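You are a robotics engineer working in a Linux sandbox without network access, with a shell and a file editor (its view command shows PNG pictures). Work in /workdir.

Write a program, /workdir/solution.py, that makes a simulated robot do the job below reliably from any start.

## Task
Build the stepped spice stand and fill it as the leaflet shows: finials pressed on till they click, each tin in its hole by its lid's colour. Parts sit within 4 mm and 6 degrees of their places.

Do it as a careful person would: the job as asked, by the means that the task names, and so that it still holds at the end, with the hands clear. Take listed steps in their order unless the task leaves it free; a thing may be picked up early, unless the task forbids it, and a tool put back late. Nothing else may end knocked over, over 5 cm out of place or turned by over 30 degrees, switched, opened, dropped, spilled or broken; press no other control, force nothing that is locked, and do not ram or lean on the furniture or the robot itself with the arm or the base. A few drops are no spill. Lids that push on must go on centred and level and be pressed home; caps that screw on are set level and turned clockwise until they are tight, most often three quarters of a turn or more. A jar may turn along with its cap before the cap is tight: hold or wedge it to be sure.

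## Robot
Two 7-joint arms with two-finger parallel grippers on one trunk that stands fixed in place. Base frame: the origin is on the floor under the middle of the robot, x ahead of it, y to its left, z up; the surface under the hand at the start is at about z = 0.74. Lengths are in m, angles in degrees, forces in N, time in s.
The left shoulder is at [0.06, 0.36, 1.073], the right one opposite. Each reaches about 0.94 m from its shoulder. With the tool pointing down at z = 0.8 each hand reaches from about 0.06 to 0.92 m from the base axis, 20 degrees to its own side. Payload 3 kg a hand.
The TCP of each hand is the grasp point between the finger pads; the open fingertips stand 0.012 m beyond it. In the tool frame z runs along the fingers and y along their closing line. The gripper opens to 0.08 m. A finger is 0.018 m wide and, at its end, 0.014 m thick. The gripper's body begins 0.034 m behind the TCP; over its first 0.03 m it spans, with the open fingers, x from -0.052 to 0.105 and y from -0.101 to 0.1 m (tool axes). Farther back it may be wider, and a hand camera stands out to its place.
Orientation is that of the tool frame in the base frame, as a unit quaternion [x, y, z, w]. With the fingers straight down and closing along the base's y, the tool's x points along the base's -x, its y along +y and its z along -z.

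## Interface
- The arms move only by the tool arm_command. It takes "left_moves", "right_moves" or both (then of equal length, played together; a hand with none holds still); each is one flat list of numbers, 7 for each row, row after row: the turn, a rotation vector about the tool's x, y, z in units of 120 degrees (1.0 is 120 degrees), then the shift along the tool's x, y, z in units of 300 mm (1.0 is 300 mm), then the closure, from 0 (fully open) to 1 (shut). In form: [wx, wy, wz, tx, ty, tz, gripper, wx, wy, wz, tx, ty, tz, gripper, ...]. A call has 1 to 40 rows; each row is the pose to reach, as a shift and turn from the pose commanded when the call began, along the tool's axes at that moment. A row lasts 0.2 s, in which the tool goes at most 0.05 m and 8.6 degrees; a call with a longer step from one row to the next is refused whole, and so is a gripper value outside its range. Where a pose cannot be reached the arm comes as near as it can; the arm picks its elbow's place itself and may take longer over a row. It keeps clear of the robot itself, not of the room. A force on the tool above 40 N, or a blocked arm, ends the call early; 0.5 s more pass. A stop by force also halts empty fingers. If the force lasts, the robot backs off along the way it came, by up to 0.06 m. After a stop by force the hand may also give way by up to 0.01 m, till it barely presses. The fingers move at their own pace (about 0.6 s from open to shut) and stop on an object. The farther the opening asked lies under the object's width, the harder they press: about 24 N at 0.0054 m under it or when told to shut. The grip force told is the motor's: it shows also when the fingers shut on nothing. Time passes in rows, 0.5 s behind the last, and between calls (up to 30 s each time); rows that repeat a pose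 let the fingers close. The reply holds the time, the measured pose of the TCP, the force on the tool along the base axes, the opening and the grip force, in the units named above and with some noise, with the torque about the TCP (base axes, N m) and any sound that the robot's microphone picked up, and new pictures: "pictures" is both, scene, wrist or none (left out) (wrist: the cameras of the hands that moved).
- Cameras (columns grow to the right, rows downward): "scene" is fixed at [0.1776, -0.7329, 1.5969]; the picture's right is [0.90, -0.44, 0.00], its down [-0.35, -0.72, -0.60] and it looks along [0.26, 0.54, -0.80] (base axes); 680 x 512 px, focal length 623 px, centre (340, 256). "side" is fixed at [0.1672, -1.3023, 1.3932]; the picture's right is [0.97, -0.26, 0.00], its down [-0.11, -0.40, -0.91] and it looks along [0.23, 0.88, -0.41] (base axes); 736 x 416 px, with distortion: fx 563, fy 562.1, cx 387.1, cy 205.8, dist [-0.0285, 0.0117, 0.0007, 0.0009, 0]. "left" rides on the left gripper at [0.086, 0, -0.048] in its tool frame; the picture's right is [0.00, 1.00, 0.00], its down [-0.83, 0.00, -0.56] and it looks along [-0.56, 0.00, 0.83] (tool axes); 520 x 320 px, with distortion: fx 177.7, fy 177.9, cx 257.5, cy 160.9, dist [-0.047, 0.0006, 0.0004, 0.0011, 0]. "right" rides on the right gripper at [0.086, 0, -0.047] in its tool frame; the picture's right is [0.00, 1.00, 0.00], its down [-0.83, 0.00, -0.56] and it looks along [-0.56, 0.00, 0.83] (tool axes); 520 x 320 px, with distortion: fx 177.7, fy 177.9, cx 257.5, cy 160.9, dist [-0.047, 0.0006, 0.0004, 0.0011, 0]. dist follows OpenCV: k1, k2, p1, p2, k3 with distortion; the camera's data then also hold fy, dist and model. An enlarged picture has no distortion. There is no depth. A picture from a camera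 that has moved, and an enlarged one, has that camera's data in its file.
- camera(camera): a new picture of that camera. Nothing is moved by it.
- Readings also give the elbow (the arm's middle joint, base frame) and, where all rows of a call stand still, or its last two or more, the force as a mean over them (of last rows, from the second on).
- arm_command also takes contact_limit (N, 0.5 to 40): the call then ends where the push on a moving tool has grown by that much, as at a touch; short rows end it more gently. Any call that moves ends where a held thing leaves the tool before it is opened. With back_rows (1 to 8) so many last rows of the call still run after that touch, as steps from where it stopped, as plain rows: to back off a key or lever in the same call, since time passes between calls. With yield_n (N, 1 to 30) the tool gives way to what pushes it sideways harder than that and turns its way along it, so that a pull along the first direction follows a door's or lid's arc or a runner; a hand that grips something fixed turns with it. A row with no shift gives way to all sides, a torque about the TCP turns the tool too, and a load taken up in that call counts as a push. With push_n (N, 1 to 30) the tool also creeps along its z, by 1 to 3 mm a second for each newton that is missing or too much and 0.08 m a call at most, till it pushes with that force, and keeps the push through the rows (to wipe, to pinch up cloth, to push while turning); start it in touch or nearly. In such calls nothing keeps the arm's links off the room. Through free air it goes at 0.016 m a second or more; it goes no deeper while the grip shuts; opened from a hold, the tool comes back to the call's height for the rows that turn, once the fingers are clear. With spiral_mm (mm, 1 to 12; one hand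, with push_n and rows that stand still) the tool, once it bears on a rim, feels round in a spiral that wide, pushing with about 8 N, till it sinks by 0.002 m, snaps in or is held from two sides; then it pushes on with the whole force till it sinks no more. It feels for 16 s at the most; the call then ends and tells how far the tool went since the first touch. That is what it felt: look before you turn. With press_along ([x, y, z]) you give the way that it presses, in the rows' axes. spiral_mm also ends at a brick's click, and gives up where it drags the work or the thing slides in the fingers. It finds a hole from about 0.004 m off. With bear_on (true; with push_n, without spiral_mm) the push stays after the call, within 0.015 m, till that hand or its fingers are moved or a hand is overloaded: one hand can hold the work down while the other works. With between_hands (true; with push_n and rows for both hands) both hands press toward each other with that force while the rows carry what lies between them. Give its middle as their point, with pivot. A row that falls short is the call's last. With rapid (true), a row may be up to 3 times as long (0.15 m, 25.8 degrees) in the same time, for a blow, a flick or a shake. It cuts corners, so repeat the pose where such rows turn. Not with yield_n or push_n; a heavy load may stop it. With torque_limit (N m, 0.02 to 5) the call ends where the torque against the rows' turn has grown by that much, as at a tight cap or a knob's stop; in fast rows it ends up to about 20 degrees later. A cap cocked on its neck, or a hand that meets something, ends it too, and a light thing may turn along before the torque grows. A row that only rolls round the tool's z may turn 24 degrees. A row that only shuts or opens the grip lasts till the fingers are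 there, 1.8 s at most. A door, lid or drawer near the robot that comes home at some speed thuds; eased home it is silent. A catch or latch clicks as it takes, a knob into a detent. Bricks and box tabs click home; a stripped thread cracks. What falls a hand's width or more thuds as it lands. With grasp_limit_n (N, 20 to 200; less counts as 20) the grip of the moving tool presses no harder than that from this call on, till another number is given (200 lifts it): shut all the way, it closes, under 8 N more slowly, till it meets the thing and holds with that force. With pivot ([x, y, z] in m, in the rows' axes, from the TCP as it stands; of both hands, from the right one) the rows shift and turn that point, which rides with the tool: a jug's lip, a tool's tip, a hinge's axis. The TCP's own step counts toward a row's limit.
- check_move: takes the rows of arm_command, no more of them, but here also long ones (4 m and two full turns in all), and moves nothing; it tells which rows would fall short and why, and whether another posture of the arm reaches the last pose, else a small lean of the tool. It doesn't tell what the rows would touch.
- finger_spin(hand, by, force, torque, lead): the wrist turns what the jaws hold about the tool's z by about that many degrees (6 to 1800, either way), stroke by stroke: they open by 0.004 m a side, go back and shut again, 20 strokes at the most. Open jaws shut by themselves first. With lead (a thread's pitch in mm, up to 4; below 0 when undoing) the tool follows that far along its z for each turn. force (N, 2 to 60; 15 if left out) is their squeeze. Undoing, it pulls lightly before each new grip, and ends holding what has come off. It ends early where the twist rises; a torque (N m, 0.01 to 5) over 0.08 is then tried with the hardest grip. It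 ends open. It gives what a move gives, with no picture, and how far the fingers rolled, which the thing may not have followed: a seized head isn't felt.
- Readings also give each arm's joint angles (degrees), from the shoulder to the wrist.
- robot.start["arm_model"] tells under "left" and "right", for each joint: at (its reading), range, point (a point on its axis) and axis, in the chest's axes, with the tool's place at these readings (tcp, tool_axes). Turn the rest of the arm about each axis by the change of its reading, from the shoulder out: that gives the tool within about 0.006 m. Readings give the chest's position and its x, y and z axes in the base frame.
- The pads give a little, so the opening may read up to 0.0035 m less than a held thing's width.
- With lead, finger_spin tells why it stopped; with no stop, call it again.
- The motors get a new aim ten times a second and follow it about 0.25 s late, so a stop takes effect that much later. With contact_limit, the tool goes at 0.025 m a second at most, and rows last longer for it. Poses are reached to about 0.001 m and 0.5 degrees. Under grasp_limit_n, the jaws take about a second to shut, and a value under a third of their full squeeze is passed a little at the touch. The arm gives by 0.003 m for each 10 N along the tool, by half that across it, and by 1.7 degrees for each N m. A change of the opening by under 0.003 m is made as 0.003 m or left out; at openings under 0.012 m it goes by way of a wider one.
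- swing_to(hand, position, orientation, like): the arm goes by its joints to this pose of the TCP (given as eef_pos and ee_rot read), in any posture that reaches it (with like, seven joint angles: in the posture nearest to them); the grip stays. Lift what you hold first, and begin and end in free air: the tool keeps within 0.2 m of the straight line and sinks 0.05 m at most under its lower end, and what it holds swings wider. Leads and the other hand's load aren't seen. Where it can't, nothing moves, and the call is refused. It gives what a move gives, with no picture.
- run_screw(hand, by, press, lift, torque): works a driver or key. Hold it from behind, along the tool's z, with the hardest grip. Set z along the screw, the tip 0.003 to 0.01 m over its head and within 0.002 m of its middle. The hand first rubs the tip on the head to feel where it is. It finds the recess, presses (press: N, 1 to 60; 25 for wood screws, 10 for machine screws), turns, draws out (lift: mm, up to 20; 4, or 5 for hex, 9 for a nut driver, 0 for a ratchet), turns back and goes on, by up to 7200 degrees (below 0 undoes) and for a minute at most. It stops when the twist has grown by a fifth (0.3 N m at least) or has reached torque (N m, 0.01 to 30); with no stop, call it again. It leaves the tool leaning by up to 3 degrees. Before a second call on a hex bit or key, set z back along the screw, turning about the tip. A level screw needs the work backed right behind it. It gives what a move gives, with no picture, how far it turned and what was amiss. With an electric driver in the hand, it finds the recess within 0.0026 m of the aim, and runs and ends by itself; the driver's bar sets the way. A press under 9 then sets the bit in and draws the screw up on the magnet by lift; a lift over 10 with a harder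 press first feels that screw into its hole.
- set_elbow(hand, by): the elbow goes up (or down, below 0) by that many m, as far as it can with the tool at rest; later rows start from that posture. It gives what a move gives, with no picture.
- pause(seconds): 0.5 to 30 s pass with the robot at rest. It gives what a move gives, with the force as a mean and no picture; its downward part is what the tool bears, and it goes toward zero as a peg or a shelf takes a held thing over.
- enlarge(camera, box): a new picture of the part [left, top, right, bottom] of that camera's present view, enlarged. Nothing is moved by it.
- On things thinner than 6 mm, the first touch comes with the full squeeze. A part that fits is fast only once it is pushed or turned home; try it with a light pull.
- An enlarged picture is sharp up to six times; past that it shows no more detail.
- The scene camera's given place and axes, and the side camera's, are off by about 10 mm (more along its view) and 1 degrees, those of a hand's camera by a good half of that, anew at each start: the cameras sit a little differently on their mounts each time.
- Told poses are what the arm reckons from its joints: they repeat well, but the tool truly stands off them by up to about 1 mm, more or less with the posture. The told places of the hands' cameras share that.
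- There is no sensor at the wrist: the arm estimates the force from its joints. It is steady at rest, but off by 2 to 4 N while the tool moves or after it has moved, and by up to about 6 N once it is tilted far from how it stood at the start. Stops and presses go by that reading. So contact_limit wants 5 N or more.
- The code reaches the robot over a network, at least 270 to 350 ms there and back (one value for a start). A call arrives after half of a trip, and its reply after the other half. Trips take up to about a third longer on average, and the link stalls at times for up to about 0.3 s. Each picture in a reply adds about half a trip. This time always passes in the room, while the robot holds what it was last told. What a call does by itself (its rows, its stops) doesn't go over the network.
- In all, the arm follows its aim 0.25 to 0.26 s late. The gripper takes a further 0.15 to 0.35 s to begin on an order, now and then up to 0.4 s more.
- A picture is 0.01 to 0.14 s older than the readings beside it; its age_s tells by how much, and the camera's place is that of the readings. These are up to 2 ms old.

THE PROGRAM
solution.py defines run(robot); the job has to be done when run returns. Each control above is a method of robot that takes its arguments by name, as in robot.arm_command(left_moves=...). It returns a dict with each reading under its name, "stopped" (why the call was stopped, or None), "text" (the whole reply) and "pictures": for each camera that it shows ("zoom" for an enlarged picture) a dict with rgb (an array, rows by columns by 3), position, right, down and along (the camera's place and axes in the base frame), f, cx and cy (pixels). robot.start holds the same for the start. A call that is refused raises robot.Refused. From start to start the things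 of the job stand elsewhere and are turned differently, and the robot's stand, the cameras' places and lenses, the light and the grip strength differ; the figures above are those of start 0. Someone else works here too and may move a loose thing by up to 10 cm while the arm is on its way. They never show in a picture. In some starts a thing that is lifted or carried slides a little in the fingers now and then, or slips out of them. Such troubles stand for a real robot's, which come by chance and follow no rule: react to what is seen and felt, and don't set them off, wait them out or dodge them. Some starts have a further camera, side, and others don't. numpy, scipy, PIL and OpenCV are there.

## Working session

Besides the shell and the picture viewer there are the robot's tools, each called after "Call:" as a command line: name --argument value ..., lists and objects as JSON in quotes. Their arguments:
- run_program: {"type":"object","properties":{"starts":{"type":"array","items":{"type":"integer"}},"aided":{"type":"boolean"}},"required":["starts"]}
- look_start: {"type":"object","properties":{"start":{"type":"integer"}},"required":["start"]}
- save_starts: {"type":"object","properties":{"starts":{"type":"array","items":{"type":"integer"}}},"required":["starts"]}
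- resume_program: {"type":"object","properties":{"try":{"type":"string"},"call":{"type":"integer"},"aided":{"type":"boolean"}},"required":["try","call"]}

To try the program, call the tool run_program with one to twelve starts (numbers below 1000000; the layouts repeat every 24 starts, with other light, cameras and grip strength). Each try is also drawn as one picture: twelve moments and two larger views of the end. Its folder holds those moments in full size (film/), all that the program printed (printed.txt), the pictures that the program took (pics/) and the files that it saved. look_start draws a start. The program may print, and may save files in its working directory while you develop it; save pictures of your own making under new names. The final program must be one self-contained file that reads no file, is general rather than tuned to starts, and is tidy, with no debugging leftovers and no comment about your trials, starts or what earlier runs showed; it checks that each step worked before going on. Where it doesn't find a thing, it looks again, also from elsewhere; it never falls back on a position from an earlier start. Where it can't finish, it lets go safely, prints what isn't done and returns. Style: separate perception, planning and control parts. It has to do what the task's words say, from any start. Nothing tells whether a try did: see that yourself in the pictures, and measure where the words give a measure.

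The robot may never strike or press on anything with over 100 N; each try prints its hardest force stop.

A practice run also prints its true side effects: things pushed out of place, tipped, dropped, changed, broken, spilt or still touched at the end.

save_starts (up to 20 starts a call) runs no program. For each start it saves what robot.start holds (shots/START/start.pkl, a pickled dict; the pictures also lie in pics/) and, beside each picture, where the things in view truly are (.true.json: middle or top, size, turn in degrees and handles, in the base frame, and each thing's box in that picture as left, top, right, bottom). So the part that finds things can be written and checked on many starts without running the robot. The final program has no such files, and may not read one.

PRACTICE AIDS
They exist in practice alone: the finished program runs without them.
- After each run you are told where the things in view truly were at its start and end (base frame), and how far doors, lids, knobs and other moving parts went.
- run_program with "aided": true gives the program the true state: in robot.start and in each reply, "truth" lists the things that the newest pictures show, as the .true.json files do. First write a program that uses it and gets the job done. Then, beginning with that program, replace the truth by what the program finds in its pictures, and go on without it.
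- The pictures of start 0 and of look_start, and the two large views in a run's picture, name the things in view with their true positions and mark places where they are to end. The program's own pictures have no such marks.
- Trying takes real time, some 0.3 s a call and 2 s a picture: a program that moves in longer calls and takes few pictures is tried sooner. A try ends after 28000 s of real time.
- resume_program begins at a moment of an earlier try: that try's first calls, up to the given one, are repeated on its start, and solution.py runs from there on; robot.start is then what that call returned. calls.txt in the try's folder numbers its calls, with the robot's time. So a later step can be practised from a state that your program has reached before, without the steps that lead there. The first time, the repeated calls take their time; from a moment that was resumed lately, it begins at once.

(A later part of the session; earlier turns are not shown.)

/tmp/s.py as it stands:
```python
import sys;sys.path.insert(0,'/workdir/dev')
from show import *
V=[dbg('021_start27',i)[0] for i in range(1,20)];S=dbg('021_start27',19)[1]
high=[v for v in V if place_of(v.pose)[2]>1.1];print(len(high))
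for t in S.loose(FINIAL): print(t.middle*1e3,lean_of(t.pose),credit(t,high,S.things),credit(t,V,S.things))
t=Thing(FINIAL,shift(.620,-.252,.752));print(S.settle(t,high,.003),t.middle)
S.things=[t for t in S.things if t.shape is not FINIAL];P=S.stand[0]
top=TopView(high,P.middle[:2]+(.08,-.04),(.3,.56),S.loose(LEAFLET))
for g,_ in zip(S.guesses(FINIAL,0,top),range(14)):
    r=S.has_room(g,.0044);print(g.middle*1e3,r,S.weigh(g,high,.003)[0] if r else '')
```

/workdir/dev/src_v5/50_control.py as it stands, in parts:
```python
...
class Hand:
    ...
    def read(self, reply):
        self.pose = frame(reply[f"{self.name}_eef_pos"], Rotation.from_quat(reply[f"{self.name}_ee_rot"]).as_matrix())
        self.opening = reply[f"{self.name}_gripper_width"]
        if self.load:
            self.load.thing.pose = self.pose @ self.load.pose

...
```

Call:
run_program --starts '[69,70,72,74,75,76,77,78,79,80,81,82]'

```text
start 69: the program ran to its end; ended at 664 s after 364 calls; force stops 0; side effects: none; picture: runs/043_start69/film.png
truly, at the start (base frame, m): rack plinth middle [0.483, -0.01, 0.769], turned -93.0 degrees; stepped side middle [0.463, -0.21, 0.799], turned -93.0 degrees; stepped side middle [0.461, -0.26, 0.799], turned -93.0 degrees; riser block middle [0.575, -0.37, 0.769], turned -13.0 degrees; holed rail middle [0.616, -0.017, 0.756], turned -93.0 degrees; holed rail middle [0.72, 0.001, 0.756], turned 94.0 degrees; basil tin middle [0.644, 0.195, 0.792], turned -108.0 degrees; caraway tin middle [0.511, 0.269, 0.792], turned -91.0 degrees; chilli tin middle [0.577, 0.374, 0.758], turned 175.0 degrees; fennel tin middle [0.712, 0.192, 0.792], turned -108.0 degrees; juniper tin middle [0.458, 0.286, 0.792], turned -165.0 degrees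; mace tin middle [0.576, 0.198, 0.792], turned -74.0 degrees; mustard tin middle [0.737, 0.27, 0.792], turned 97.0 degrees; nigella tin middle [0.44, 0.205, 0.792], turned -91.0 degrees; sesame tin middle [0.676, 0.26, 0.792], turned 127.0 degrees; sumac tin middle [0.508, 0.202, 0.792], turned -108.0 degrees
truly, at the end (base frame, m): rack plinth middle [0.483, -0.011, 0.769], turned -93.0 degrees; stepped side middle [0.476, -0.148, 0.807], turned -93.0 degrees; stepped side middle [0.491, 0.127, 0.807], turned -93.0 degrees; riser block middle [0.514, -0.012, 0.789], turned 87.0 degrees; holed rail middle [0.453, -0.009, 0.806], turned -93.0 degrees; holed rail middle [0.515, -0.012, 0.841], turned 87.0 degrees; basil tin middle [0.52, 0.09, 0.847], turned -126.0 degrees; caraway tin middle [0.518, 0.039, 0.847], turned -109.0 degrees; chilli tin middle [0.514, -0.011, 0.847], turned 19.0 degrees; fennel tin middle [0.513, -0.062, 0.847], turned -156.0 degrees; juniper tin middle [0.51, -0.113, 0.847], turned 147.0 degrees; mace tin middle [0.458, 0.093, 0.812], turned -31.0 degrees; mustard tin middle [0.456, 0.042, 0.812], turned 93.0 degrees; nigella tin middle [0.453, -0.009, 0.812], turned -64.0 degrees; sesame tin middle [0.452, -0.059, 0.812], turned 48.0 degrees; sumac tin middle [0.449, -0.11, 0.812], turned -81.0 degrees
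the stand is built and filled
seated 19 t 663.5 cpu 59

start 70: the program ran to its end; ended at 632 s after 357 calls; force stops 0; side effects: none; picture: runs/043_start70/film.png
truly, at the start (base frame, m): rack plinth middle [0.364, -0.095, 0.769], turned -90.0 degrees; stepped side middle [0.354, -0.295, 0.799], turned -90.0 degrees; stepped side middle [0.354, -0.345, 0.799], turned -90.0 degrees; riser block middle [0.493, -0.495, 0.768], turned 158.0 degrees; holed rail middle [0.497, -0.095, 0.756], turned -90.0 degrees; holed rail middle [0.583, -0.095, 0.756], turned -90.0 degrees; basil tin middle [0.515, 0.118, 0.792], turned -105.0 degrees; caraway tin middle [0.379, 0.185, 0.792], turned -88.0 degrees; chilli tin middle [0.457, 0.211, 0.792], turned -92.0 degrees; fennel tin middle [0.596, 0.134, 0.792], turned -38.0 degrees; juniper tin middle [0.32, 0.217, 0.792], turned 120.0 degrees; mace tin middle [0.447, 0.118, 0.792], turned -71.0 degrees; mustard tin middle [0.585, 0.213, 0.792], turned 73.0 degrees; nigella tin middle [0.281, 0.109, 0.792], turned -72.0 degrees; sesame tin middle [0.523, 0.24, 0.78], turned -125.0 degrees; sumac tin middle [0.379, 0.118, 0.792], turned -105.0 degrees
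truly, at the end (base frame, m): rack plinth middle [0.364, -0.095, 0.769], turned -90.0 degrees; stepped side middle [0.365, -0.233, 0.807], turned -90.0 degrees; stepped side middle [0.365, 0.041, 0.807], turned -90.0 degrees; riser block middle [0.396, -0.096, 0.789], turned -90.0 degrees; holed rail middle [0.396, -0.097, 0.841], turned 90.0 degrees; holed rail middle [0.335, -0.095, 0.806], turned -90.0 degrees; basil tin middle [0.398, 0.005, 0.847], turned -150.0 degrees; caraway tin middle [0.397, -0.047, 0.847], turned -103.0 degrees; chilli tin middle [0.396, -0.097, 0.847], turned -107.0 degrees; fennel tin middle [0.397, -0.149, 0.847], turned -53.0 degrees; juniper tin middle [0.397, -0.199, 0.847], turned 75.0 degrees; mace tin middle [0.335, 0.007, 0.812], turned -161.0 degrees; mustard tin middle [0.336, -0.044, 0.812], turned -2.0 degrees; nigella tin middle [0.336, -0.096, 0.812], turned -117.0 degrees; sesame tin middle [0.335, -0.146, 0.812], turned -110.0 degrees; sumac tin middle [0.335, -0.197, 0.812], turned -166.0 degrees
riser: the riser block isn't where it was
the stand is built and filled
seated 19 t 632.2 cpu 63

start 72: the program ran to its end; ended at 658 s after 364 calls; force stops 0; side effects: none; picture: runs/043_start72/film.png
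truly, at the start (base frame, m): rack plinth middle [0.407, -0.065, 0.769], turned -92.0 degrees; stepped side middle [0.392, -0.265, 0.799], turned -92.0 degrees; stepped side middle [0.391, -0.315, 0.799], turned -92.0 degrees; riser block middle [0.448, -0.472, 0.768], turned -71.0 degrees; holed rail middle [0.54, -0.069, 0.756], turned -92.0 degrees; holed rail middle [0.643, -0.068, 0.756], turned -99.0 degrees; basil tin middle [0.564, 0.144, 0.792], turned -107.0 degrees; caraway tin middle [0.43, 0.214, 0.792], turned -90.0 degrees; chilli tin middle [0.499, 0.225, 0.792], turned -1.0 degrees; fennel tin middle [0.663, 0.122, 0.792], turned -6.0 degrees; juniper tin middle [0.362, 0.216, 0.792], turned -90.0 degrees; mace tin middle [0.496, 0.146, 0.792], turned -73.0 degrees; mustard tin middle [0.651, 0.238, 0.792], turned -158.0 degrees; nigella tin middle [0.33, 0.156, 0.792], turned -135.0 degrees; sesame tin middle [0.566, 0.211, 0.792], turned -73.0 degrees; sumac tin middle [0.388, 0.147, 0.792], turned 82.0 degrees
truly, at the end (base frame, m): rack plinth middle [0.408, -0.066, 0.769], turned -92.0 degrees; stepped side middle [0.412, 0.071, 0.807], turned -92.0 degrees; stepped side middle [0.404, -0.203, 0.807], turned -92.0 degrees; riser block middle [0.439, -0.067, 0.789], turned -92.0 degrees; holed rail middle [0.378, -0.065, 0.806], turned 88.0 degrees; holed rail middle [0.439, -0.068, 0.841], turned -92.0 degrees; basil tin middle [0.442, 0.033, 0.847], turned -153.0 degrees; caraway tin middle [0.44, -0.018, 0.847], turned -137.0 degrees; chilli tin middle [0.439, -0.069, 0.847], turned -48.0 degrees; fennel tin middle [0.438, -0.12, 0.847], turned -53.0 degrees; juniper tin middle [0.436, -0.17, 0.847], turned -122.0 degrees; mace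 tin middle [0.381, 0.037, 0.812], turned -29.0 degrees; mustard tin middle [0.379, -0.014, 0.812], turned -160.0 degrees; nigella tin middle [0.379, -0.065, 0.812], turned 148.0 degrees; sesame tin middle [0.377, -0.116, 0.812], turned -149.0 degrees; sumac tin middle [0.376, -0.167, 0.812], turned 21.0 degrees
riser: the riser block slipped out of the fingers
the stand is built and filled
seated 19 t 658.1 cpu 64

start 74: the program ran to its end; ended at 733 s after 399 calls; force stops 0; side effects: none; picture: runs/043_start74/film.png
truly, at the start (base frame, m): rack plinth middle [0.361, -0.088, 0.769], turned -87.0 degrees; stepped side middle [0.36, -0.288, 0.799], turned -87.0 degrees; stepped side middle [0.363, -0.338, 0.799], turned -87.0 degrees; riser block middle [0.399, -0.49, 0.767], turned 155.0 degrees; holed rail middle [0.494, -0.082, 0.756], turned -87.0 degrees; holed rail middle [0.58, -0.078, 0.756], turned -87.0 degrees; basil tin middle [0.501, 0.119, 0.792], turned -143.0 degrees; caraway tin middle [0.342, 0.292, 0.758], turned -179.0 degrees; chilli tin middle [0.432, 0.195, 0.792], turned -68.0 degrees; fennel tin middle [0.58, 0.108, 0.792], turned -153.0 degrees; juniper tin middle [0.268, 0.209, 0.792], turned 87.0 degrees; mace tin middle [0.435, 0.129, 0.792], turned -68.0 degrees; mustard tin middle [0.561, 0.232, 0.792], turned 1.0 degrees; nigella tin middle [0.299, 0.122, 0.792], turned -85.0 degrees; sesame tin middle [0.499, 0.199, 0.792], turned -68.0 degrees; sumac tin middle [0.358, 0.134, 0.792], turned -98.0 degrees
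truly, at the end (base frame, m): rack plinth middle [0.36, -0.088, 0.769], turned -88.0 degrees; stepped side middle [0.354, 0.048, 0.807], turned -88.0 degrees; stepped side middle [0.365, -0.225, 0.807], turned -88.0 degrees; riser block middle [0.391, -0.087, 0.789], turned -88.0 degrees; holed rail middle [0.39, -0.087, 0.841], turned 93.0 degrees; holed rail middle [0.328, -0.09, 0.806], turned -88.0 degrees; basil tin middle [0.385, 0.016, 0.847], turned 160.0 degrees; caraway tin middle [0.388, -0.036, 0.847], turned -113.0 degrees; chilli tin middle [0.39, -0.088, 0.847], turned -126.0 degrees; fennel tin middle [0.393, -0.139, 0.847], turned 179.0 degrees; juniper tin middle [0.394, -0.188, 0.847], turned 45.0 degrees; mace tin middle [0.325, 0.013, 0.812], turned -156.0 degrees; mustard tin middle [0.325, -0.039, 0.812], turned 72.0 degrees; nigella tin middle [0.327, -0.09, 0.812], turned -113.0 degrees; sesame tin middle [0.33, -0.14, 0.812], turned -110.0 degrees; sumac tin middle [0.331, -0.191, 0.812], turned -125.0 degrees
riser: the riser block slipped out of the fingers
yellow tin: the yellow tin slipped out of the fingers
the stand is built and filled
seated 19 t 733.2 cpu 80

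start 75: the program ran to its end; ended at 653 s after 360 calls; force stops 0; side effects: none; picture: runs/043_start75/film.png
truly, at the start (base frame, m): rack plinth middle [0.408, -0.043, 0.769], turned -90.0 degrees; stepped side middle [0.399, -0.243, 0.799], turned -90.0 degrees; stepped side middle [0.4, -0.293, 0.799], turned -90.0 degrees; riser block middle [0.57, -0.391, 0.769], turned -6.0 degrees; holed rail middle [0.541, -0.042, 0.756], turned -90.0 degrees; holed rail middle [0.627, -0.041, 0.756], turned -90.0 degrees; basil tin middle [0.564, 0.154, 0.792], turned -136.0 degrees; caraway tin middle [0.421, 0.237, 0.792], turned -88.0 degrees; chilli tin middle [0.49, 0.341, 0.758], turned -178.0 degrees; fennel tin middle [0.625, 0.172, 0.792], turned -105.0 degrees; juniper tin middle [0.327, 0.291, 0.78], turned 39.0 degrees; mace tin middle [0.489, 0.171, 0.792], turned -71.0 degrees; mustard tin middle [0.625, 0.239, 0.792], turned -105.0 degrees; nigella tin middle [0.332, 0.21, 0.792], turned -160.0 degrees; sesame tin middle [0.557, 0.239, 0.792], turned -71.0 degrees; sumac tin middle [0.403, 0.167, 0.792], turned -139.0 degrees
truly, at the end (base frame, m): rack plinth middle [0.408, -0.042, 0.769], turned -89.0 degrees; stepped side middle [0.407, 0.094, 0.807], turned -89.0 degrees; stepped side middle [0.41, -0.18, 0.807], turned -90.0 degrees; riser block middle [0.439, -0.041, 0.789], turned 91.0 degrees; holed rail middle [0.378, -0.043, 0.806], turned 91.0 degrees; holed rail middle [0.44, -0.043, 0.841], turned -89.0 degrees; basil tin middle [0.439, 0.058, 0.847], turned -90.0 degrees; caraway tin middle [0.439, 0.007, 0.847], turned -101.0 degrees; chilli tin middle [0.44, -0.045, 0.847], turned -63.0 degrees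; fennel tin middle [0.441, -0.094, 0.847], turned -134.0 degrees; juniper tin middle [0.442, -0.145, 0.847], turned -6.0 degrees; mace tin middle [0.377, 0.058, 0.812], turned -25.0 degrees; mustard tin middle [0.378, 0.007, 0.812], turned -89.0 degrees; nigella tin middle [0.379, -0.043, 0.812], turned 140.0 degrees; sesame tin middle [0.379, -0.094, 0.812], turned -145.0 degrees; sumac tin middle [0.38, -0.145, 0.812], turned 161.0 degrees
the stand is built and filled
seated 19 t 652.7 cpu 56

start 76: the program ran to its end; ended at 639 s after 349 calls; force stops 0; side effects: none; picture: runs/043_start76/film.png
truly, at the start (base frame, m): rack plinth middle [0.452, 0.024, 0.769], turned -90.0 degrees; stepped side middle [0.443, -0.176, 0.799], turned -90.0 degrees; stepped side middle [0.444, -0.226, 0.799], turned -90.0 degrees; riser block middle [0.497, -0.379, 0.768], turned -87.0 degrees; holed rail middle [0.585, 0.025, 0.756], turned -90.0 degrees; holed rail middle [0.701, 0.0, 0.756], turned 100.0 degrees; basil tin middle [0.601, 0.238, 0.792], turned -105.0 degrees; caraway tin middle [0.465, 0.304, 0.792], turned -88.0 degrees; chilli tin middle [0.533, 0.305, 0.792], turned -71.0 degrees; fennel tin middle [0.669, 0.239, 0.792], turned -105.0 degrees; juniper tin middle [0.386, 0.323, 0.792], turned -179.0 degrees; mace tin middle [0.533, 0.238, 0.792], turned -71.0 degrees; mustard tin middle [0.702, 0.321, 0.792], turned 163.0 degrees; nigella tin middle [0.38, 0.266, 0.792], turned -13.0 degrees; sesame tin middle [0.601, 0.305, 0.792], turned -71.0 degrees; sumac tin middle [0.465, 0.237, 0.792], turned -105.0 degrees
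truly, at the end (base frame, m): rack plinth middle [0.452, 0.024, 0.769], turned -90.0 degrees; stepped side middle [0.452, 0.161, 0.807], turned -90.0 degrees; stepped side middle [0.452, -0.114, 0.807], turned -90.0 degrees; riser block middle [0.483, 0.024, 0.789], turned -89.0 degrees; holed rail middle [0.422, 0.023, 0.806], turned -90.0 degrees; holed rail middle [0.484, 0.023, 0.841], turned 90.0 degrees; basil tin middle [0.484, 0.126, 0.847], turned -135.0 degrees; caraway tin middle [0.484, 0.075, 0.847], turned -118.0 degrees; chilli tin middle [0.484, 0.024, 0.847], turned -115.0 degrees; fennel tin middle [0.484, -0.027, 0.847], turned -149.0 degrees; juniper tin middle [0.484, -0.078, 0.847], turned 152.0 degrees; mace tin middle [0.421, 0.125, 0.812], turned -40.0 degrees; mustard tin middle [0.422, 0.075, 0.812], turned 163.0 degrees; nigella tin middle [0.422, 0.024, 0.812], turned 2.0 degrees; sesame tin middle [0.423, -0.027, 0.812], turned -160.0 degrees; sumac tin middle [0.422, -0.079, 0.812], turned -74.0 degrees
the stand is built and filled
seated 19 t 638.8 cpu 60

start 77: the program ran to its end; ended at 789 s after 402 calls; force stops 0; side effects: none; picture: runs/043_start77/film.png
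truly, at the start (base frame, m): rack plinth middle [0.459, -0.086, 0.769], turned -92.0 degrees; stepped side middle [0.442, -0.285, 0.799], turned -92.0 degrees; stepped side middle [0.441, -0.335, 0.799], turned -92.0 degrees; riser block middle [0.537, -0.458, 0.769], turned 158.0 degrees; holed rail middle [0.591, -0.09, 0.756], turned -92.0 degrees; holed rail middle [0.677, -0.092, 0.756], turned -92.0 degrees; basil tin middle [0.616, 0.123, 0.792], turned -107.0 degrees; caraway tin middle [0.471, 0.287, 0.758], turned 53.0 degrees; chilli tin middle [0.554, 0.291, 0.758], turned 179.0 degrees; fennel tin middle [0.684, 0.121, 0.792], turned -107.0 degrees; juniper tin middle [0.39, 0.203, 0.792], turned 132.0 degrees; mace tin middle [0.542, 0.112, 0.792], turned -133.0 degrees; mustard tin middle [0.684, 0.197, 0.792], turned 55.0 degrees; nigella tin middle [0.372, 0.133, 0.792], turned 160.0 degrees; sesame tin middle [0.618, 0.19, 0.792], turned -73.0 degrees; sumac tin middle [0.461, 0.12, 0.792], turned -12.0 degrees
truly, at the end (base frame, m): rack plinth middle [0.459, -0.083, 0.769], turned -91.0 degrees; stepped side middle [0.457, -0.22, 0.807], turned -91.0 degrees; stepped side middle [0.461, 0.054, 0.807], turned -91.0 degrees; riser block middle [0.49, -0.083, 0.789], turned -90.0 degrees; holed rail middle [0.49, -0.083, 0.841], turned 89.0 degrees; holed rail middle [0.427, -0.082, 0.806], turned -91.0 degrees; basil tin middle [0.491, 0.018, 0.847], turned -63.0 degrees; caraway tin middle [0.491, -0.033, 0.847], turned -121.0 degrees; chilli tin middle [0.491, -0.084, 0.847], turned 9.0 degrees; fennel tin middle [0.49, -0.135, 0.847], turned -138.0 degrees; juniper tin middle [0.489, -0.185, 0.847], turned 116.0 degrees; mace tin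 middle [0.43, 0.019, 0.812], turned -89.0 degrees; mustard tin middle [0.429, -0.032, 0.812], turned 69.0 degrees; nigella tin middle [0.427, -0.083, 0.812], turned 114.0 degrees; sesame tin middle [0.427, -0.134, 0.812], turned -44.0 degrees; sumac tin middle [0.426, -0.185, 0.812], turned -166.0 degrees
purple tin: the purple tin slipped out of the fingers
purple tin: the purple tin slipped out of the fingers
the stand is built and filled
seated 19 t 789.0 cpu 81

start 78: the program ran to its end; ended at 813 s after 398 calls; force stops 0; side effects: none; picture: runs/043_start78/film.png
truly, at the start (base frame, m): rack plinth middle [0.354, -0.156, 0.769], turned -91.0 degrees; stepped side middle [0.34, -0.356, 0.799], turned -91.0 degrees; stepped side middle [0.339, -0.406, 0.799], turned -91.0 degrees; riser block middle [0.524, -0.519, 0.769], turned 5.0 degrees; holed rail middle [0.487, -0.158, 0.756], turned -91.0 degrees; holed rail middle [0.573, -0.16, 0.756], turned -91.0 degrees; basil tin middle [0.509, 0.054, 0.792], turned -106.0 degrees; caraway tin middle [0.369, 0.144, 0.792], turned 152.0 degrees; chilli tin middle [0.432, 0.151, 0.792], turned -81.0 degrees; fennel tin middle [0.583, 0.09, 0.792], turned 170.0 degrees; juniper tin middle [0.271, 0.155, 0.792], turned 110.0 degrees; mace tin middle [0.441, 0.056, 0.792], turned -72.0 degrees; mustard tin middle [0.615, 0.207, 0.758], turned 1.0 degrees; nigella tin middle [0.305, 0.058, 0.792], turned -89.0 degrees; sesame tin middle [0.538, 0.152, 0.792], turned -26.0 degrees; sumac tin middle [0.382, 0.059, 0.792], turned 107.0 degrees
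truly, at the end (base frame, m): rack plinth middle [0.354, -0.156, 0.769], turned -91.0 degrees; stepped side middle [0.351, -0.293, 0.807], turned -91.0 degrees; stepped side middle [0.355, -0.019, 0.807], turned -91.0 degrees; riser block middle [0.384, -0.156, 0.789], turned 89.0 degrees; holed rail middle [0.383, -0.157, 0.841], turned 89.0 degrees; holed rail middle [0.322, -0.156, 0.806], turned -91.0 degrees; basil tin middle [0.385, -0.054, 0.847], turned -152.0 degrees; caraway tin middle [0.383, -0.106, 0.847], turned 90.0 degrees; chilli tin middle [0.383, -0.156, 0.847], turned -112.0 degrees; fennel tin middle [0.382, -0.207, 0.847], turned 155.0 degrees; juniper tin middle [0.381, -0.258, 0.847], turned 48.0 degrees; mace tin middle [0.324, -0.054, 0.812], turned -103.0 degrees; mustard tin middle [0.323, -0.105, 0.812], turned -159.0 degrees; nigella tin middle [0.322, -0.156, 0.812], turned -135.0 degrees; sesame tin middle [0.321, -0.206, 0.812], turned -102.0 degrees; sumac tin middle [0.321, -0.257, 0.812], turned 61.0 degrees
back rail: the holed rail slipped out of the fingers
the stand is built and filled
seated 19 t 812.7 cpu 133

start 79: the program ran to its end; ended at 705 s after 369 calls; force stops 0; side effects: none; picture: runs/043_start79/film.png
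truly, at the start (base frame, m): rack plinth middle [0.421, -0.104, 0.769], turned -87.0 degrees; stepped side middle [0.423, -0.304, 0.799], turned -87.0 degrees; stepped side middle [0.425, -0.354, 0.799], turned -87.0 degrees; riser block middle [0.539, -0.482, 0.769], turned -32.0 degrees; holed rail middle [0.554, -0.096, 0.756], turned -87.0 degrees; holed rail middle [0.64, -0.091, 0.756], turned -87.0 degrees; basil tin middle [0.596, 0.092, 0.792], turned 178.0 degrees; caraway tin middle [0.428, 0.2, 0.792], turned -12.0 degrees; chilli tin middle [0.488, 0.181, 0.792], turned -68.0 degrees; fennel tin middle [0.65, 0.104, 0.792], turned -80.0 degrees; juniper tin middle [0.32, 0.273, 0.758], turned -177.0 degrees; mace tin middle [0.492, 0.114, 0.792], turned -68.0 degrees; mustard tin middle [0.655, 0.175, 0.792], turned 148.0 degrees; nigella tin middle [0.356, 0.106, 0.792], turned -85.0 degrees; sesame tin middle [0.554, 0.213, 0.792], turned 168.0 degrees; sumac tin middle [0.424, 0.11, 0.792], turned -102.0 degrees
truly, at the end (base frame, m): rack plinth middle [0.422, -0.103, 0.769], turned -87.0 degrees; stepped side middle [0.414, 0.034, 0.807], turned -87.0 degrees; stepped side middle [0.431, -0.24, 0.807], turned -87.0 degrees; riser block middle [0.453, -0.101, 0.789], turned 93.0 degrees; holed rail middle [0.454, -0.101, 0.841], turned 93.0 degrees; holed rail middle [0.392, -0.104, 0.806], turned -87.0 degrees; basil tin middle [0.449, 0.0, 0.847], turned -149.0 degrees; caraway tin middle [0.452, -0.05, 0.847], turned -53.0 degrees; chilli tin middle [0.454, -0.101, 0.847], turned -79.0 degrees; fennel tin middle [0.457, -0.151, 0.847], turned -77.0 degrees; juniper tin middle [0.46, -0.203, 0.847], turned -18.0 degrees; mace tin middle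 [0.386, -0.004, 0.812], turned -4.0 degrees; mustard tin middle [0.39, -0.053, 0.812], turned 76.0 degrees; nigella tin middle [0.393, -0.104, 0.812], turned -126.0 degrees; sesame tin middle [0.396, -0.155, 0.812], turned 97.0 degrees; sumac tin middle [0.398, -0.205, 0.812], turned -159.0 degrees
the stand is built and filled
seated 19 t 705.0 cpu 60

start 80: the program ran to its end; ended at 631 s after 347 calls; force stops 0; side effects: none; picture: runs/043_start80/film.png
truly, at the start (base frame, m): rack plinth middle [0.426, -0.09, 0.769], turned -88.0 degrees; stepped side middle [0.421, -0.291, 0.799], turned -88.0 degrees; stepped side middle [0.423, -0.341, 0.799], turned -88.0 degrees; riser block middle [0.506, -0.495, 0.767], turned -24.0 degrees; holed rail middle [0.559, -0.087, 0.756], turned -88.0 degrees; holed rail middle [0.645, -0.084, 0.756], turned -88.0 degrees; basil tin middle [0.57, 0.127, 0.792], turned -103.0 degrees; caraway tin middle [0.433, 0.19, 0.792], turned -86.0 degrees; chilli tin middle [0.489, 0.212, 0.792], turned -33.0 degrees; fennel tin middle [0.638, 0.129, 0.792], turned -103.0 degrees; juniper tin middle [0.35, 0.222, 0.792], turned -159.0 degrees; mace tin middle [0.502, 0.125, 0.792], turned -69.0 degrees; mustard tin middle [0.637, 0.196, 0.792], turned -103.0 degrees; nigella tin middle [0.367, 0.121, 0.792], turned -86.0 degrees; sesame tin middle [0.579, 0.214, 0.792], turned -82.0 degrees; sumac tin middle [0.435, 0.123, 0.792], turned -103.0 degrees
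truly, at the end (base frame, m): rack plinth middle [0.426, -0.089, 0.769], turned -88.0 degrees; stepped side middle [0.422, 0.048, 0.807], turned -88.0 degrees; stepped side middle [0.43, -0.226, 0.807], turned -88.0 degrees; riser block middle [0.457, -0.088, 0.789], turned 91.0 degrees; holed rail middle [0.458, -0.088, 0.841], turned 91.0 degrees; holed rail middle [0.396, -0.09, 0.806], turned -88.0 degrees; basil tin middle [0.455, 0.014, 0.847], turned -72.0 degrees; caraway tin middle [0.456, -0.037, 0.847], turned -55.0 degrees; chilli tin middle [0.458, -0.087, 0.847], turned -47.0 degrees; fennel tin middle [0.46, -0.138, 0.847], turned -116.0 degrees; juniper tin middle [0.461, -0.19, 0.847], turned 157.0 degrees; mace tin middle [0.393, 0.011, 0.812], turned -158.0 degrees; mustard tin middle [0.395, -0.039, 0.812], turned -87.0 degrees; nigella tin middle [0.397, -0.089, 0.812], turned -145.0 degrees; sesame tin middle [0.398, -0.14, 0.812], turned -155.0 degrees; sumac tin middle [0.399, -0.191, 0.812], turned -162.0 degrees
the stand is built and filled
seated 19 t 630.6 cpu 51

start 81: the program ran to its end; ended at 642 s after 342 calls; force stops 0; side effects: none; picture: runs/043_start81/film.png
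truly, at the start (base frame, m): rack plinth middle [0.433, -0.044, 0.769], turned -91.0 degrees; stepped side middle [0.42, -0.244, 0.799], turned -91.0 degrees; stepped side middle [0.419, -0.294, 0.799], turned -91.0 degrees; riser block middle [0.433, -0.451, 0.764], turned 180.0 degrees; holed rail middle [0.566, -0.046, 0.756], turned -91.0 degrees; holed rail middle [0.652, -0.048, 0.756], turned -91.0 degrees; basil tin middle [0.588, 0.166, 0.792], turned -106.0 degrees; caraway tin middle [0.453, 0.236, 0.792], turned -89.0 degrees; chilli tin middle [0.521, 0.234, 0.792], turned -72.0 degrees; fennel tin middle [0.656, 0.165, 0.792], turned -106.0 degrees; juniper tin middle [0.368, 0.253, 0.792], turned -6.0 degrees; mace tin middle [0.52, 0.167, 0.792], turned -72.0 degrees; mustard tin middle [0.683, 0.232, 0.792], turned 153.0 degrees; nigella tin middle [0.384, 0.17, 0.792], turned -89.0 degrees; sesame tin middle [0.589, 0.233, 0.792], turned -72.0 degrees; sumac tin middle [0.452, 0.169, 0.792], turned -106.0 degrees
truly, at the end (base frame, m): rack plinth middle [0.434, -0.044, 0.769], turned -91.0 degrees; stepped side middle [0.436, 0.093, 0.807], turned -91.0 degrees; stepped side middle [0.433, -0.182, 0.807], turned -91.0 degrees; riser block middle [0.465, -0.044, 0.789], turned -90.0 degrees; holed rail middle [0.404, -0.044, 0.806], turned 89.0 degrees; holed rail middle [0.466, -0.044, 0.841], turned -91.0 degrees; basil tin middle [0.468, 0.058, 0.847], turned -152.0 degrees; caraway tin middle [0.466, 0.007, 0.847], turned -135.0 degrees; chilli tin middle [0.467, -0.044, 0.847], turned -117.0 degrees; fennel tin middle [0.465, -0.096, 0.847], turned -137.0 degrees; juniper tin middle [0.464, -0.145, 0.847], turned -37.0 degrees;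 mace tin middle [0.405, 0.059, 0.812], turned -12.0 degrees; mustard tin middle [0.404, 0.007, 0.812], turned 168.0 degrees; nigella tin middle [0.405, -0.043, 0.812], turned -149.0 degrees; sesame tin middle [0.403, -0.094, 0.812], turned -147.0 degrees; sumac tin middle [0.403, -0.144, 0.812], turned 179.0 degrees
the stand is built and filled
seated 19 t 642.0 cpu 72

start 82: the program ran to its end; ended at 633 s after 340 calls; force stops 0; side effects: none; picture: runs/043_start82/film.png
truly, at the start (base frame, m): rack plinth middle [0.542, -0.116, 0.769], turned -91.0 degrees; stepped side middle [0.53, -0.316, 0.799], turned -91.0 degrees; stepped side middle [0.529, -0.366, 0.799], turned -91.0 degrees; riser block middle [0.724, -0.479, 0.769], turned 9.0 degrees; holed rail middle [0.675, -0.118, 0.756], turned -91.0 degrees; holed rail middle [0.761, -0.119, 0.756], turned -91.0 degrees; basil tin middle [0.696, 0.095, 0.792], turned -106.0 degrees; caraway tin middle [0.561, 0.163, 0.792], turned -89.0 degrees; chilli tin middle [0.629, 0.163, 0.792], turned -72.0 degrees; fennel tin middle [0.764, 0.094, 0.792], turned -106.0 degrees; juniper tin middle [0.481, 0.185, 0.792], turned -126.0 degrees; mace tin middle [0.628, 0.096, 0.792], turned -72.0 degrees; mustard tin middle [0.789, 0.182, 0.792], turned 53.0 degrees; nigella tin middle [0.492, 0.097, 0.792], turned -89.0 degrees; sesame tin middle [0.697, 0.162, 0.792], turned -72.0 degrees; sumac tin middle [0.56, 0.096, 0.792], turned -106.0 degrees
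truly, at the end (base frame, m): rack plinth middle [0.542, -0.116, 0.769], turned -91.0 degrees; stepped side middle [0.54, -0.253, 0.807], turned -91.0 degrees; stepped side middle [0.543, 0.02, 0.807], turned -91.0 degrees; riser block middle [0.573, -0.116, 0.789], turned 89.0 degrees; holed rail middle [0.573, -0.117, 0.841], turned 89.0 degrees; holed rail middle [0.511, -0.116, 0.806], turned -91.0 degrees; basil tin middle [0.574, -0.014, 0.847], turned -136.0 degrees; caraway tin middle [0.574, -0.066, 0.847], turned -135.0 degrees; chilli tin middle [0.573, -0.118, 0.847], turned -118.0 degrees; fennel tin middle [0.572, -0.168, 0.847], turned -137.0 degrees; juniper tin middle [0.571, -0.219, 0.847], turned -156.0 degrees; mace tin middle [0.513, -0.014, 0.812], turned -42.0 degrees; mustard tin middle [0.513, -0.065, 0.812], turned 67.0 degrees; nigella tin middle [0.511, -0.116, 0.812], turned -149.0 degrees; sesame tin middle [0.511, -0.167, 0.812], turned -58.0 degrees; sumac tin middle [0.51, -0.218, 0.812], turned -76.0 degrees
the stand is built and filled
seated 19 t 633.0 cpu 61
```

```bash
cd /workdir; sort -n /tmp/mem.txt | tail -2; ls runs/043_start77 runs/043_start77/film; for d in runs/043_*; do echo $(basename $d) snaps $(grep -c snap $d/trace.txt) pressed $(grep -c PRESSED $d/trace.txt) felt $(grep -c FELT $d/trace.txt) shun $(grep -c SHUNNED $d/trace.txt) unt $(grep -c UNTANG $d/trace.txt) setdown $(grep -c SETDOWN $d/trace.txt) roll $(grep -c ROLLED $d/trace.txt) insp $(grep -c INSPECT $d/trace.txt) heard $(grep -o "heard: [a-z, ]*" $d/trace.txt | sort | uniq -c | tr '\n' ' ') maxF $(grep -o "F \[[^]]*\]" $d/trace.txt | tr -d 'F[],' | awk '{f=sqrt($1*$1+$2*$2+$3*$3); if(f>m)m=f}END{print m}'); done
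```

```text
2690 1294
2693 1291
runs/043_start77:
calls.txt
dbg
film
film.png
pics
printed.txt
solution.py
trace.txt

runs/043_start77/film:
00_0s.png
01_24s.png
02_60s.png
03_110s.png
04_139s.png
05_192s.png
06_252s.png
07_313s.png
08_390s.png
09_488s.png
10_640s.png
11_789s.png
043_start69 snaps 4 pressed 0 felt 4 shun 0 unt 0 setdown 1 roll 0 insp 1 heard 4 heard: snap stopped in row maxF 9.4747
043_start70 snaps 4 pressed 2 felt 1 shun 0 unt 0 setdown 0 roll 0 insp 2 heard 4 heard: snap stopped in row maxF 3.79605
043_start72 snaps 4 pressed 2 felt 4 shun 0 unt 0 setdown 0 roll 0 insp 2 heard 4 heard: snap stopped in row 1 heard: thud stopped in row maxF 12.0058
043_start74 snaps 4 pressed 2 felt 1 shun 0 unt 0 setdown 2 roll 0 insp 3 heard 4 heard: snap stopped in row 1 heard: thud stopped in row maxF 8.44748
043_start75 snaps 4 pressed 2 felt 3 shun 0 unt 0 setdown 1 roll 0 insp 1 heard 4 heard: snap stopped in row maxF 12.4338
043_start76 snaps 4 pressed 2 felt 5 shun 0 unt 0 setdown 0 roll 0 insp 1 heard 4 heard: snap stopped in row maxF 8.36062
043_start77 snaps 4 pressed 2 felt 1 shun 0 unt 0 setdown 2 roll 0 insp 3 heard 4 heard: snap stopped in row maxF 9.14822
043_start78 snaps 4 pressed 2 felt 3 shun 0 unt 0 setdown 2 roll 0 insp 2 heard 4 heard: snap stopped in row maxF 8.49353
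043_start79 snaps 4 pressed 4 felt 1 shun 0 unt 0 setdown 1 roll 0 insp 1 heard 4 heard: snap stopped in row maxF 5.66922
043_start80 snaps 4 pressed 2 felt 1 shun 0 unt 0 setdown 0 roll 0 insp 1 heard 4 heard: snap stopped in row maxF 6.33325
043_start81 snaps 4 pressed 1 felt 2 shun 0 unt 0 setdown 0 roll 0 insp 1 heard 4 heard: snap stopped in row maxF 9.81122
043_start82 snaps 4 pressed 1 felt 1 shun 0 unt 0 setdown 0 roll 0 insp 1 heard 1 heard: snap 3 heard: snap stopped in row maxF 10.2264
```

View /workdir/runs/043_start77/film.png

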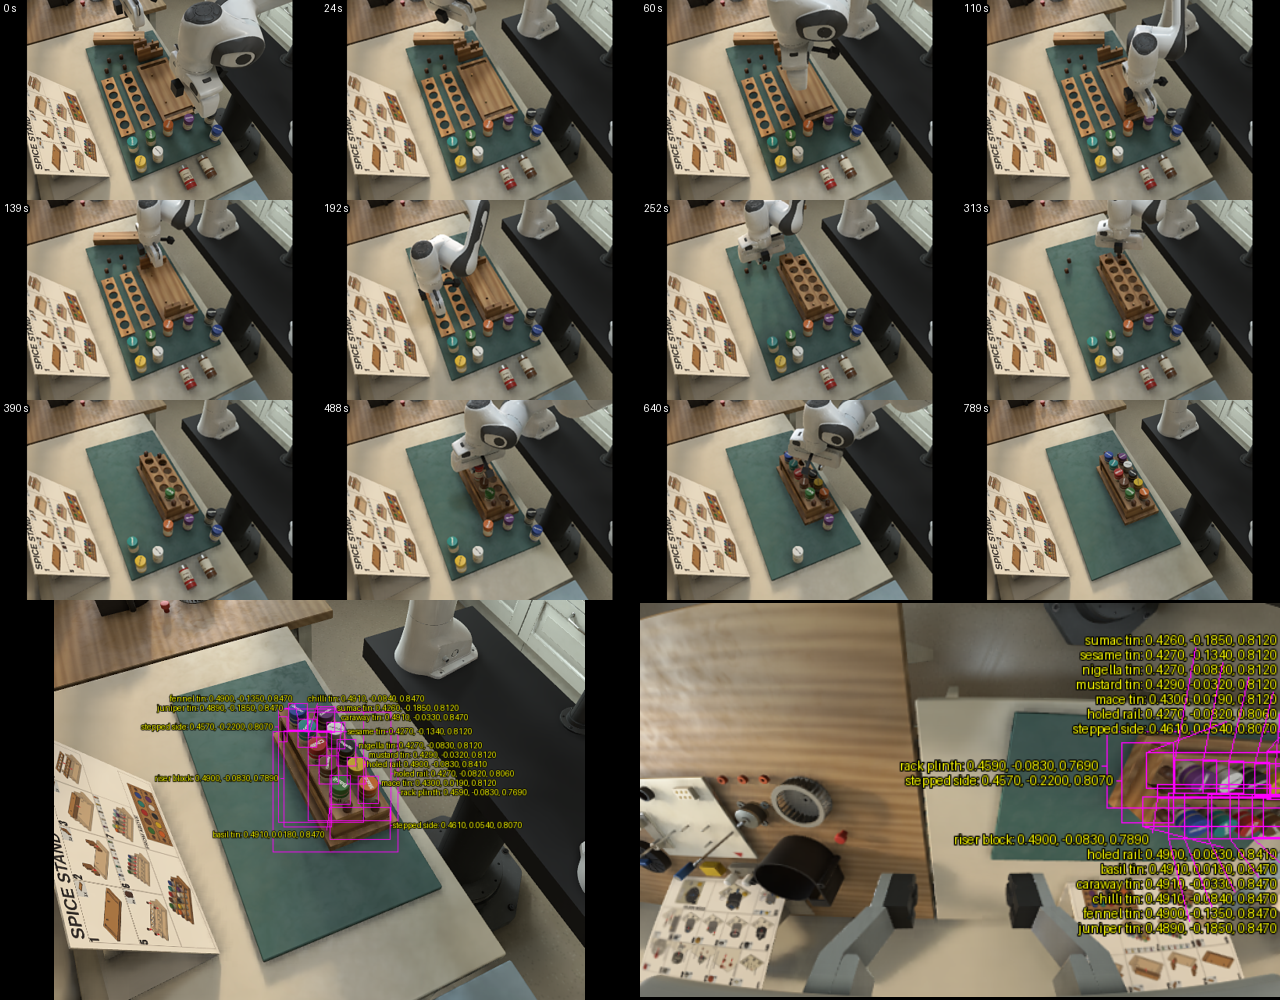

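```bash
cd /workdir/dev; cat e9.py; cat src/*.py > /tmp/s.py; python3 -m pyflakes /tmp/s.py 2>&1 | head; awk 'length>120{print FILENAME":"FNR": "length}' src/*.py; python3 - <<'E'
import ast,re,collections
s=open('/tmp/s.py').read();t=ast.parse(s)
names=[n.name for n in ast.walk(t) if isinstance(n,(ast.FunctionDef,ast.ClassDef))]
names+=[a.asname or a.name for n in ast.walk(t) if isinstance(n,(ast.Import,ast.ImportFrom)) for a in n.names]
names+=[n.id for n in ast.walk(t) if isinstance(n,ast.Name) and n.id.isupper()]
names+=[n.attr for n in ast.walk(t) if isinstance(n,ast.Attribute) and isinstance(n.ctx,ast.Store)]
for n in sorted(set(names)):
    if len(re.findall(r'\b'+n+r'\b',s))<2: print('unused',n)
E
```

```text
# ---- experiment: let go of things while they are carried, then let the job recover ----
_st=int(os.getcwd().split('start')[-1].split('_')[0]);_rng=np.random.default_rng([_st,SALT])
_P={SIDE:.5,RISER:.5,RAIL:.5,FINIAL:.0,TIN:.25};_done=set();_ins=Job.insert
def _dropping(s,hand,seat,leave):
    if seat.name not in _done:
        _done.add(seat.name)
        if _rng.random()<_P[seat.shape]:
            end=shift(z=seat.entry+25*MM if seat.shape is not RISER else .09)@leave;C=Clearance(s.scene,hand.load.thing)
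            way=hand.poses_along(C.route(hand.arm,hand.pose,end,hand.opening,hand.load),.035,8)
            k=int(_rng.uniform(.1,.9)*len(way));first=max(0,k-8)
            if first: hand.follow(way[:first])
            part=way[first:k+3];m=hand.moves(part);rows=np.reshape(m[hand.name+'_moves'],(-1,7));rows[k-first:,6]=max(0,1-(hand.load.width+.008)/.08)
            hand.read(hand.robot.arm_command(**{hand.name+'_moves':rows.ravel().tolist()}));hand.aim=Aim(hand.pose)
            say('DROP',seat.name,k,len(way),'over plinth',(hand.load.thing.middle-place_of(s.plinth.pose))*1e3)
            hand.set_opening(0.)
    return _ins(s,hand,seat,leave)
Job.insert=_dropping
python3.13: No module named pyflakes
src/20_vision.py:98: 121
src/20_vision.py:103: 124
src/30_search.py:15: 121
src/30_search.py:85: 121
src/30_search.py:94: 123
src/30_search.py:241: 122
src/30_search.py:275: 122
src/30_search.py:357: 122
src/40_planning.py:60: 133
src/40_planning.py:61: 123
src/40_planning.py:63: 121
src/40_planning.py:66: 128
src/40_planning.py:100: 129
src/40_planning.py:102: 124
src/40_planning.py:109: 132
src/40_planning.py:182: 132
src/40_planning.py:187: 129
src/40_planning.py:220: 125
src/40_planning.py:360: 135
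src/40_planning.py:374: 127
src/50_control.py:159: 121
src/60_job.py:38: 132
src/60_job.py:122: 121
src/60_job.py:284: 121
```

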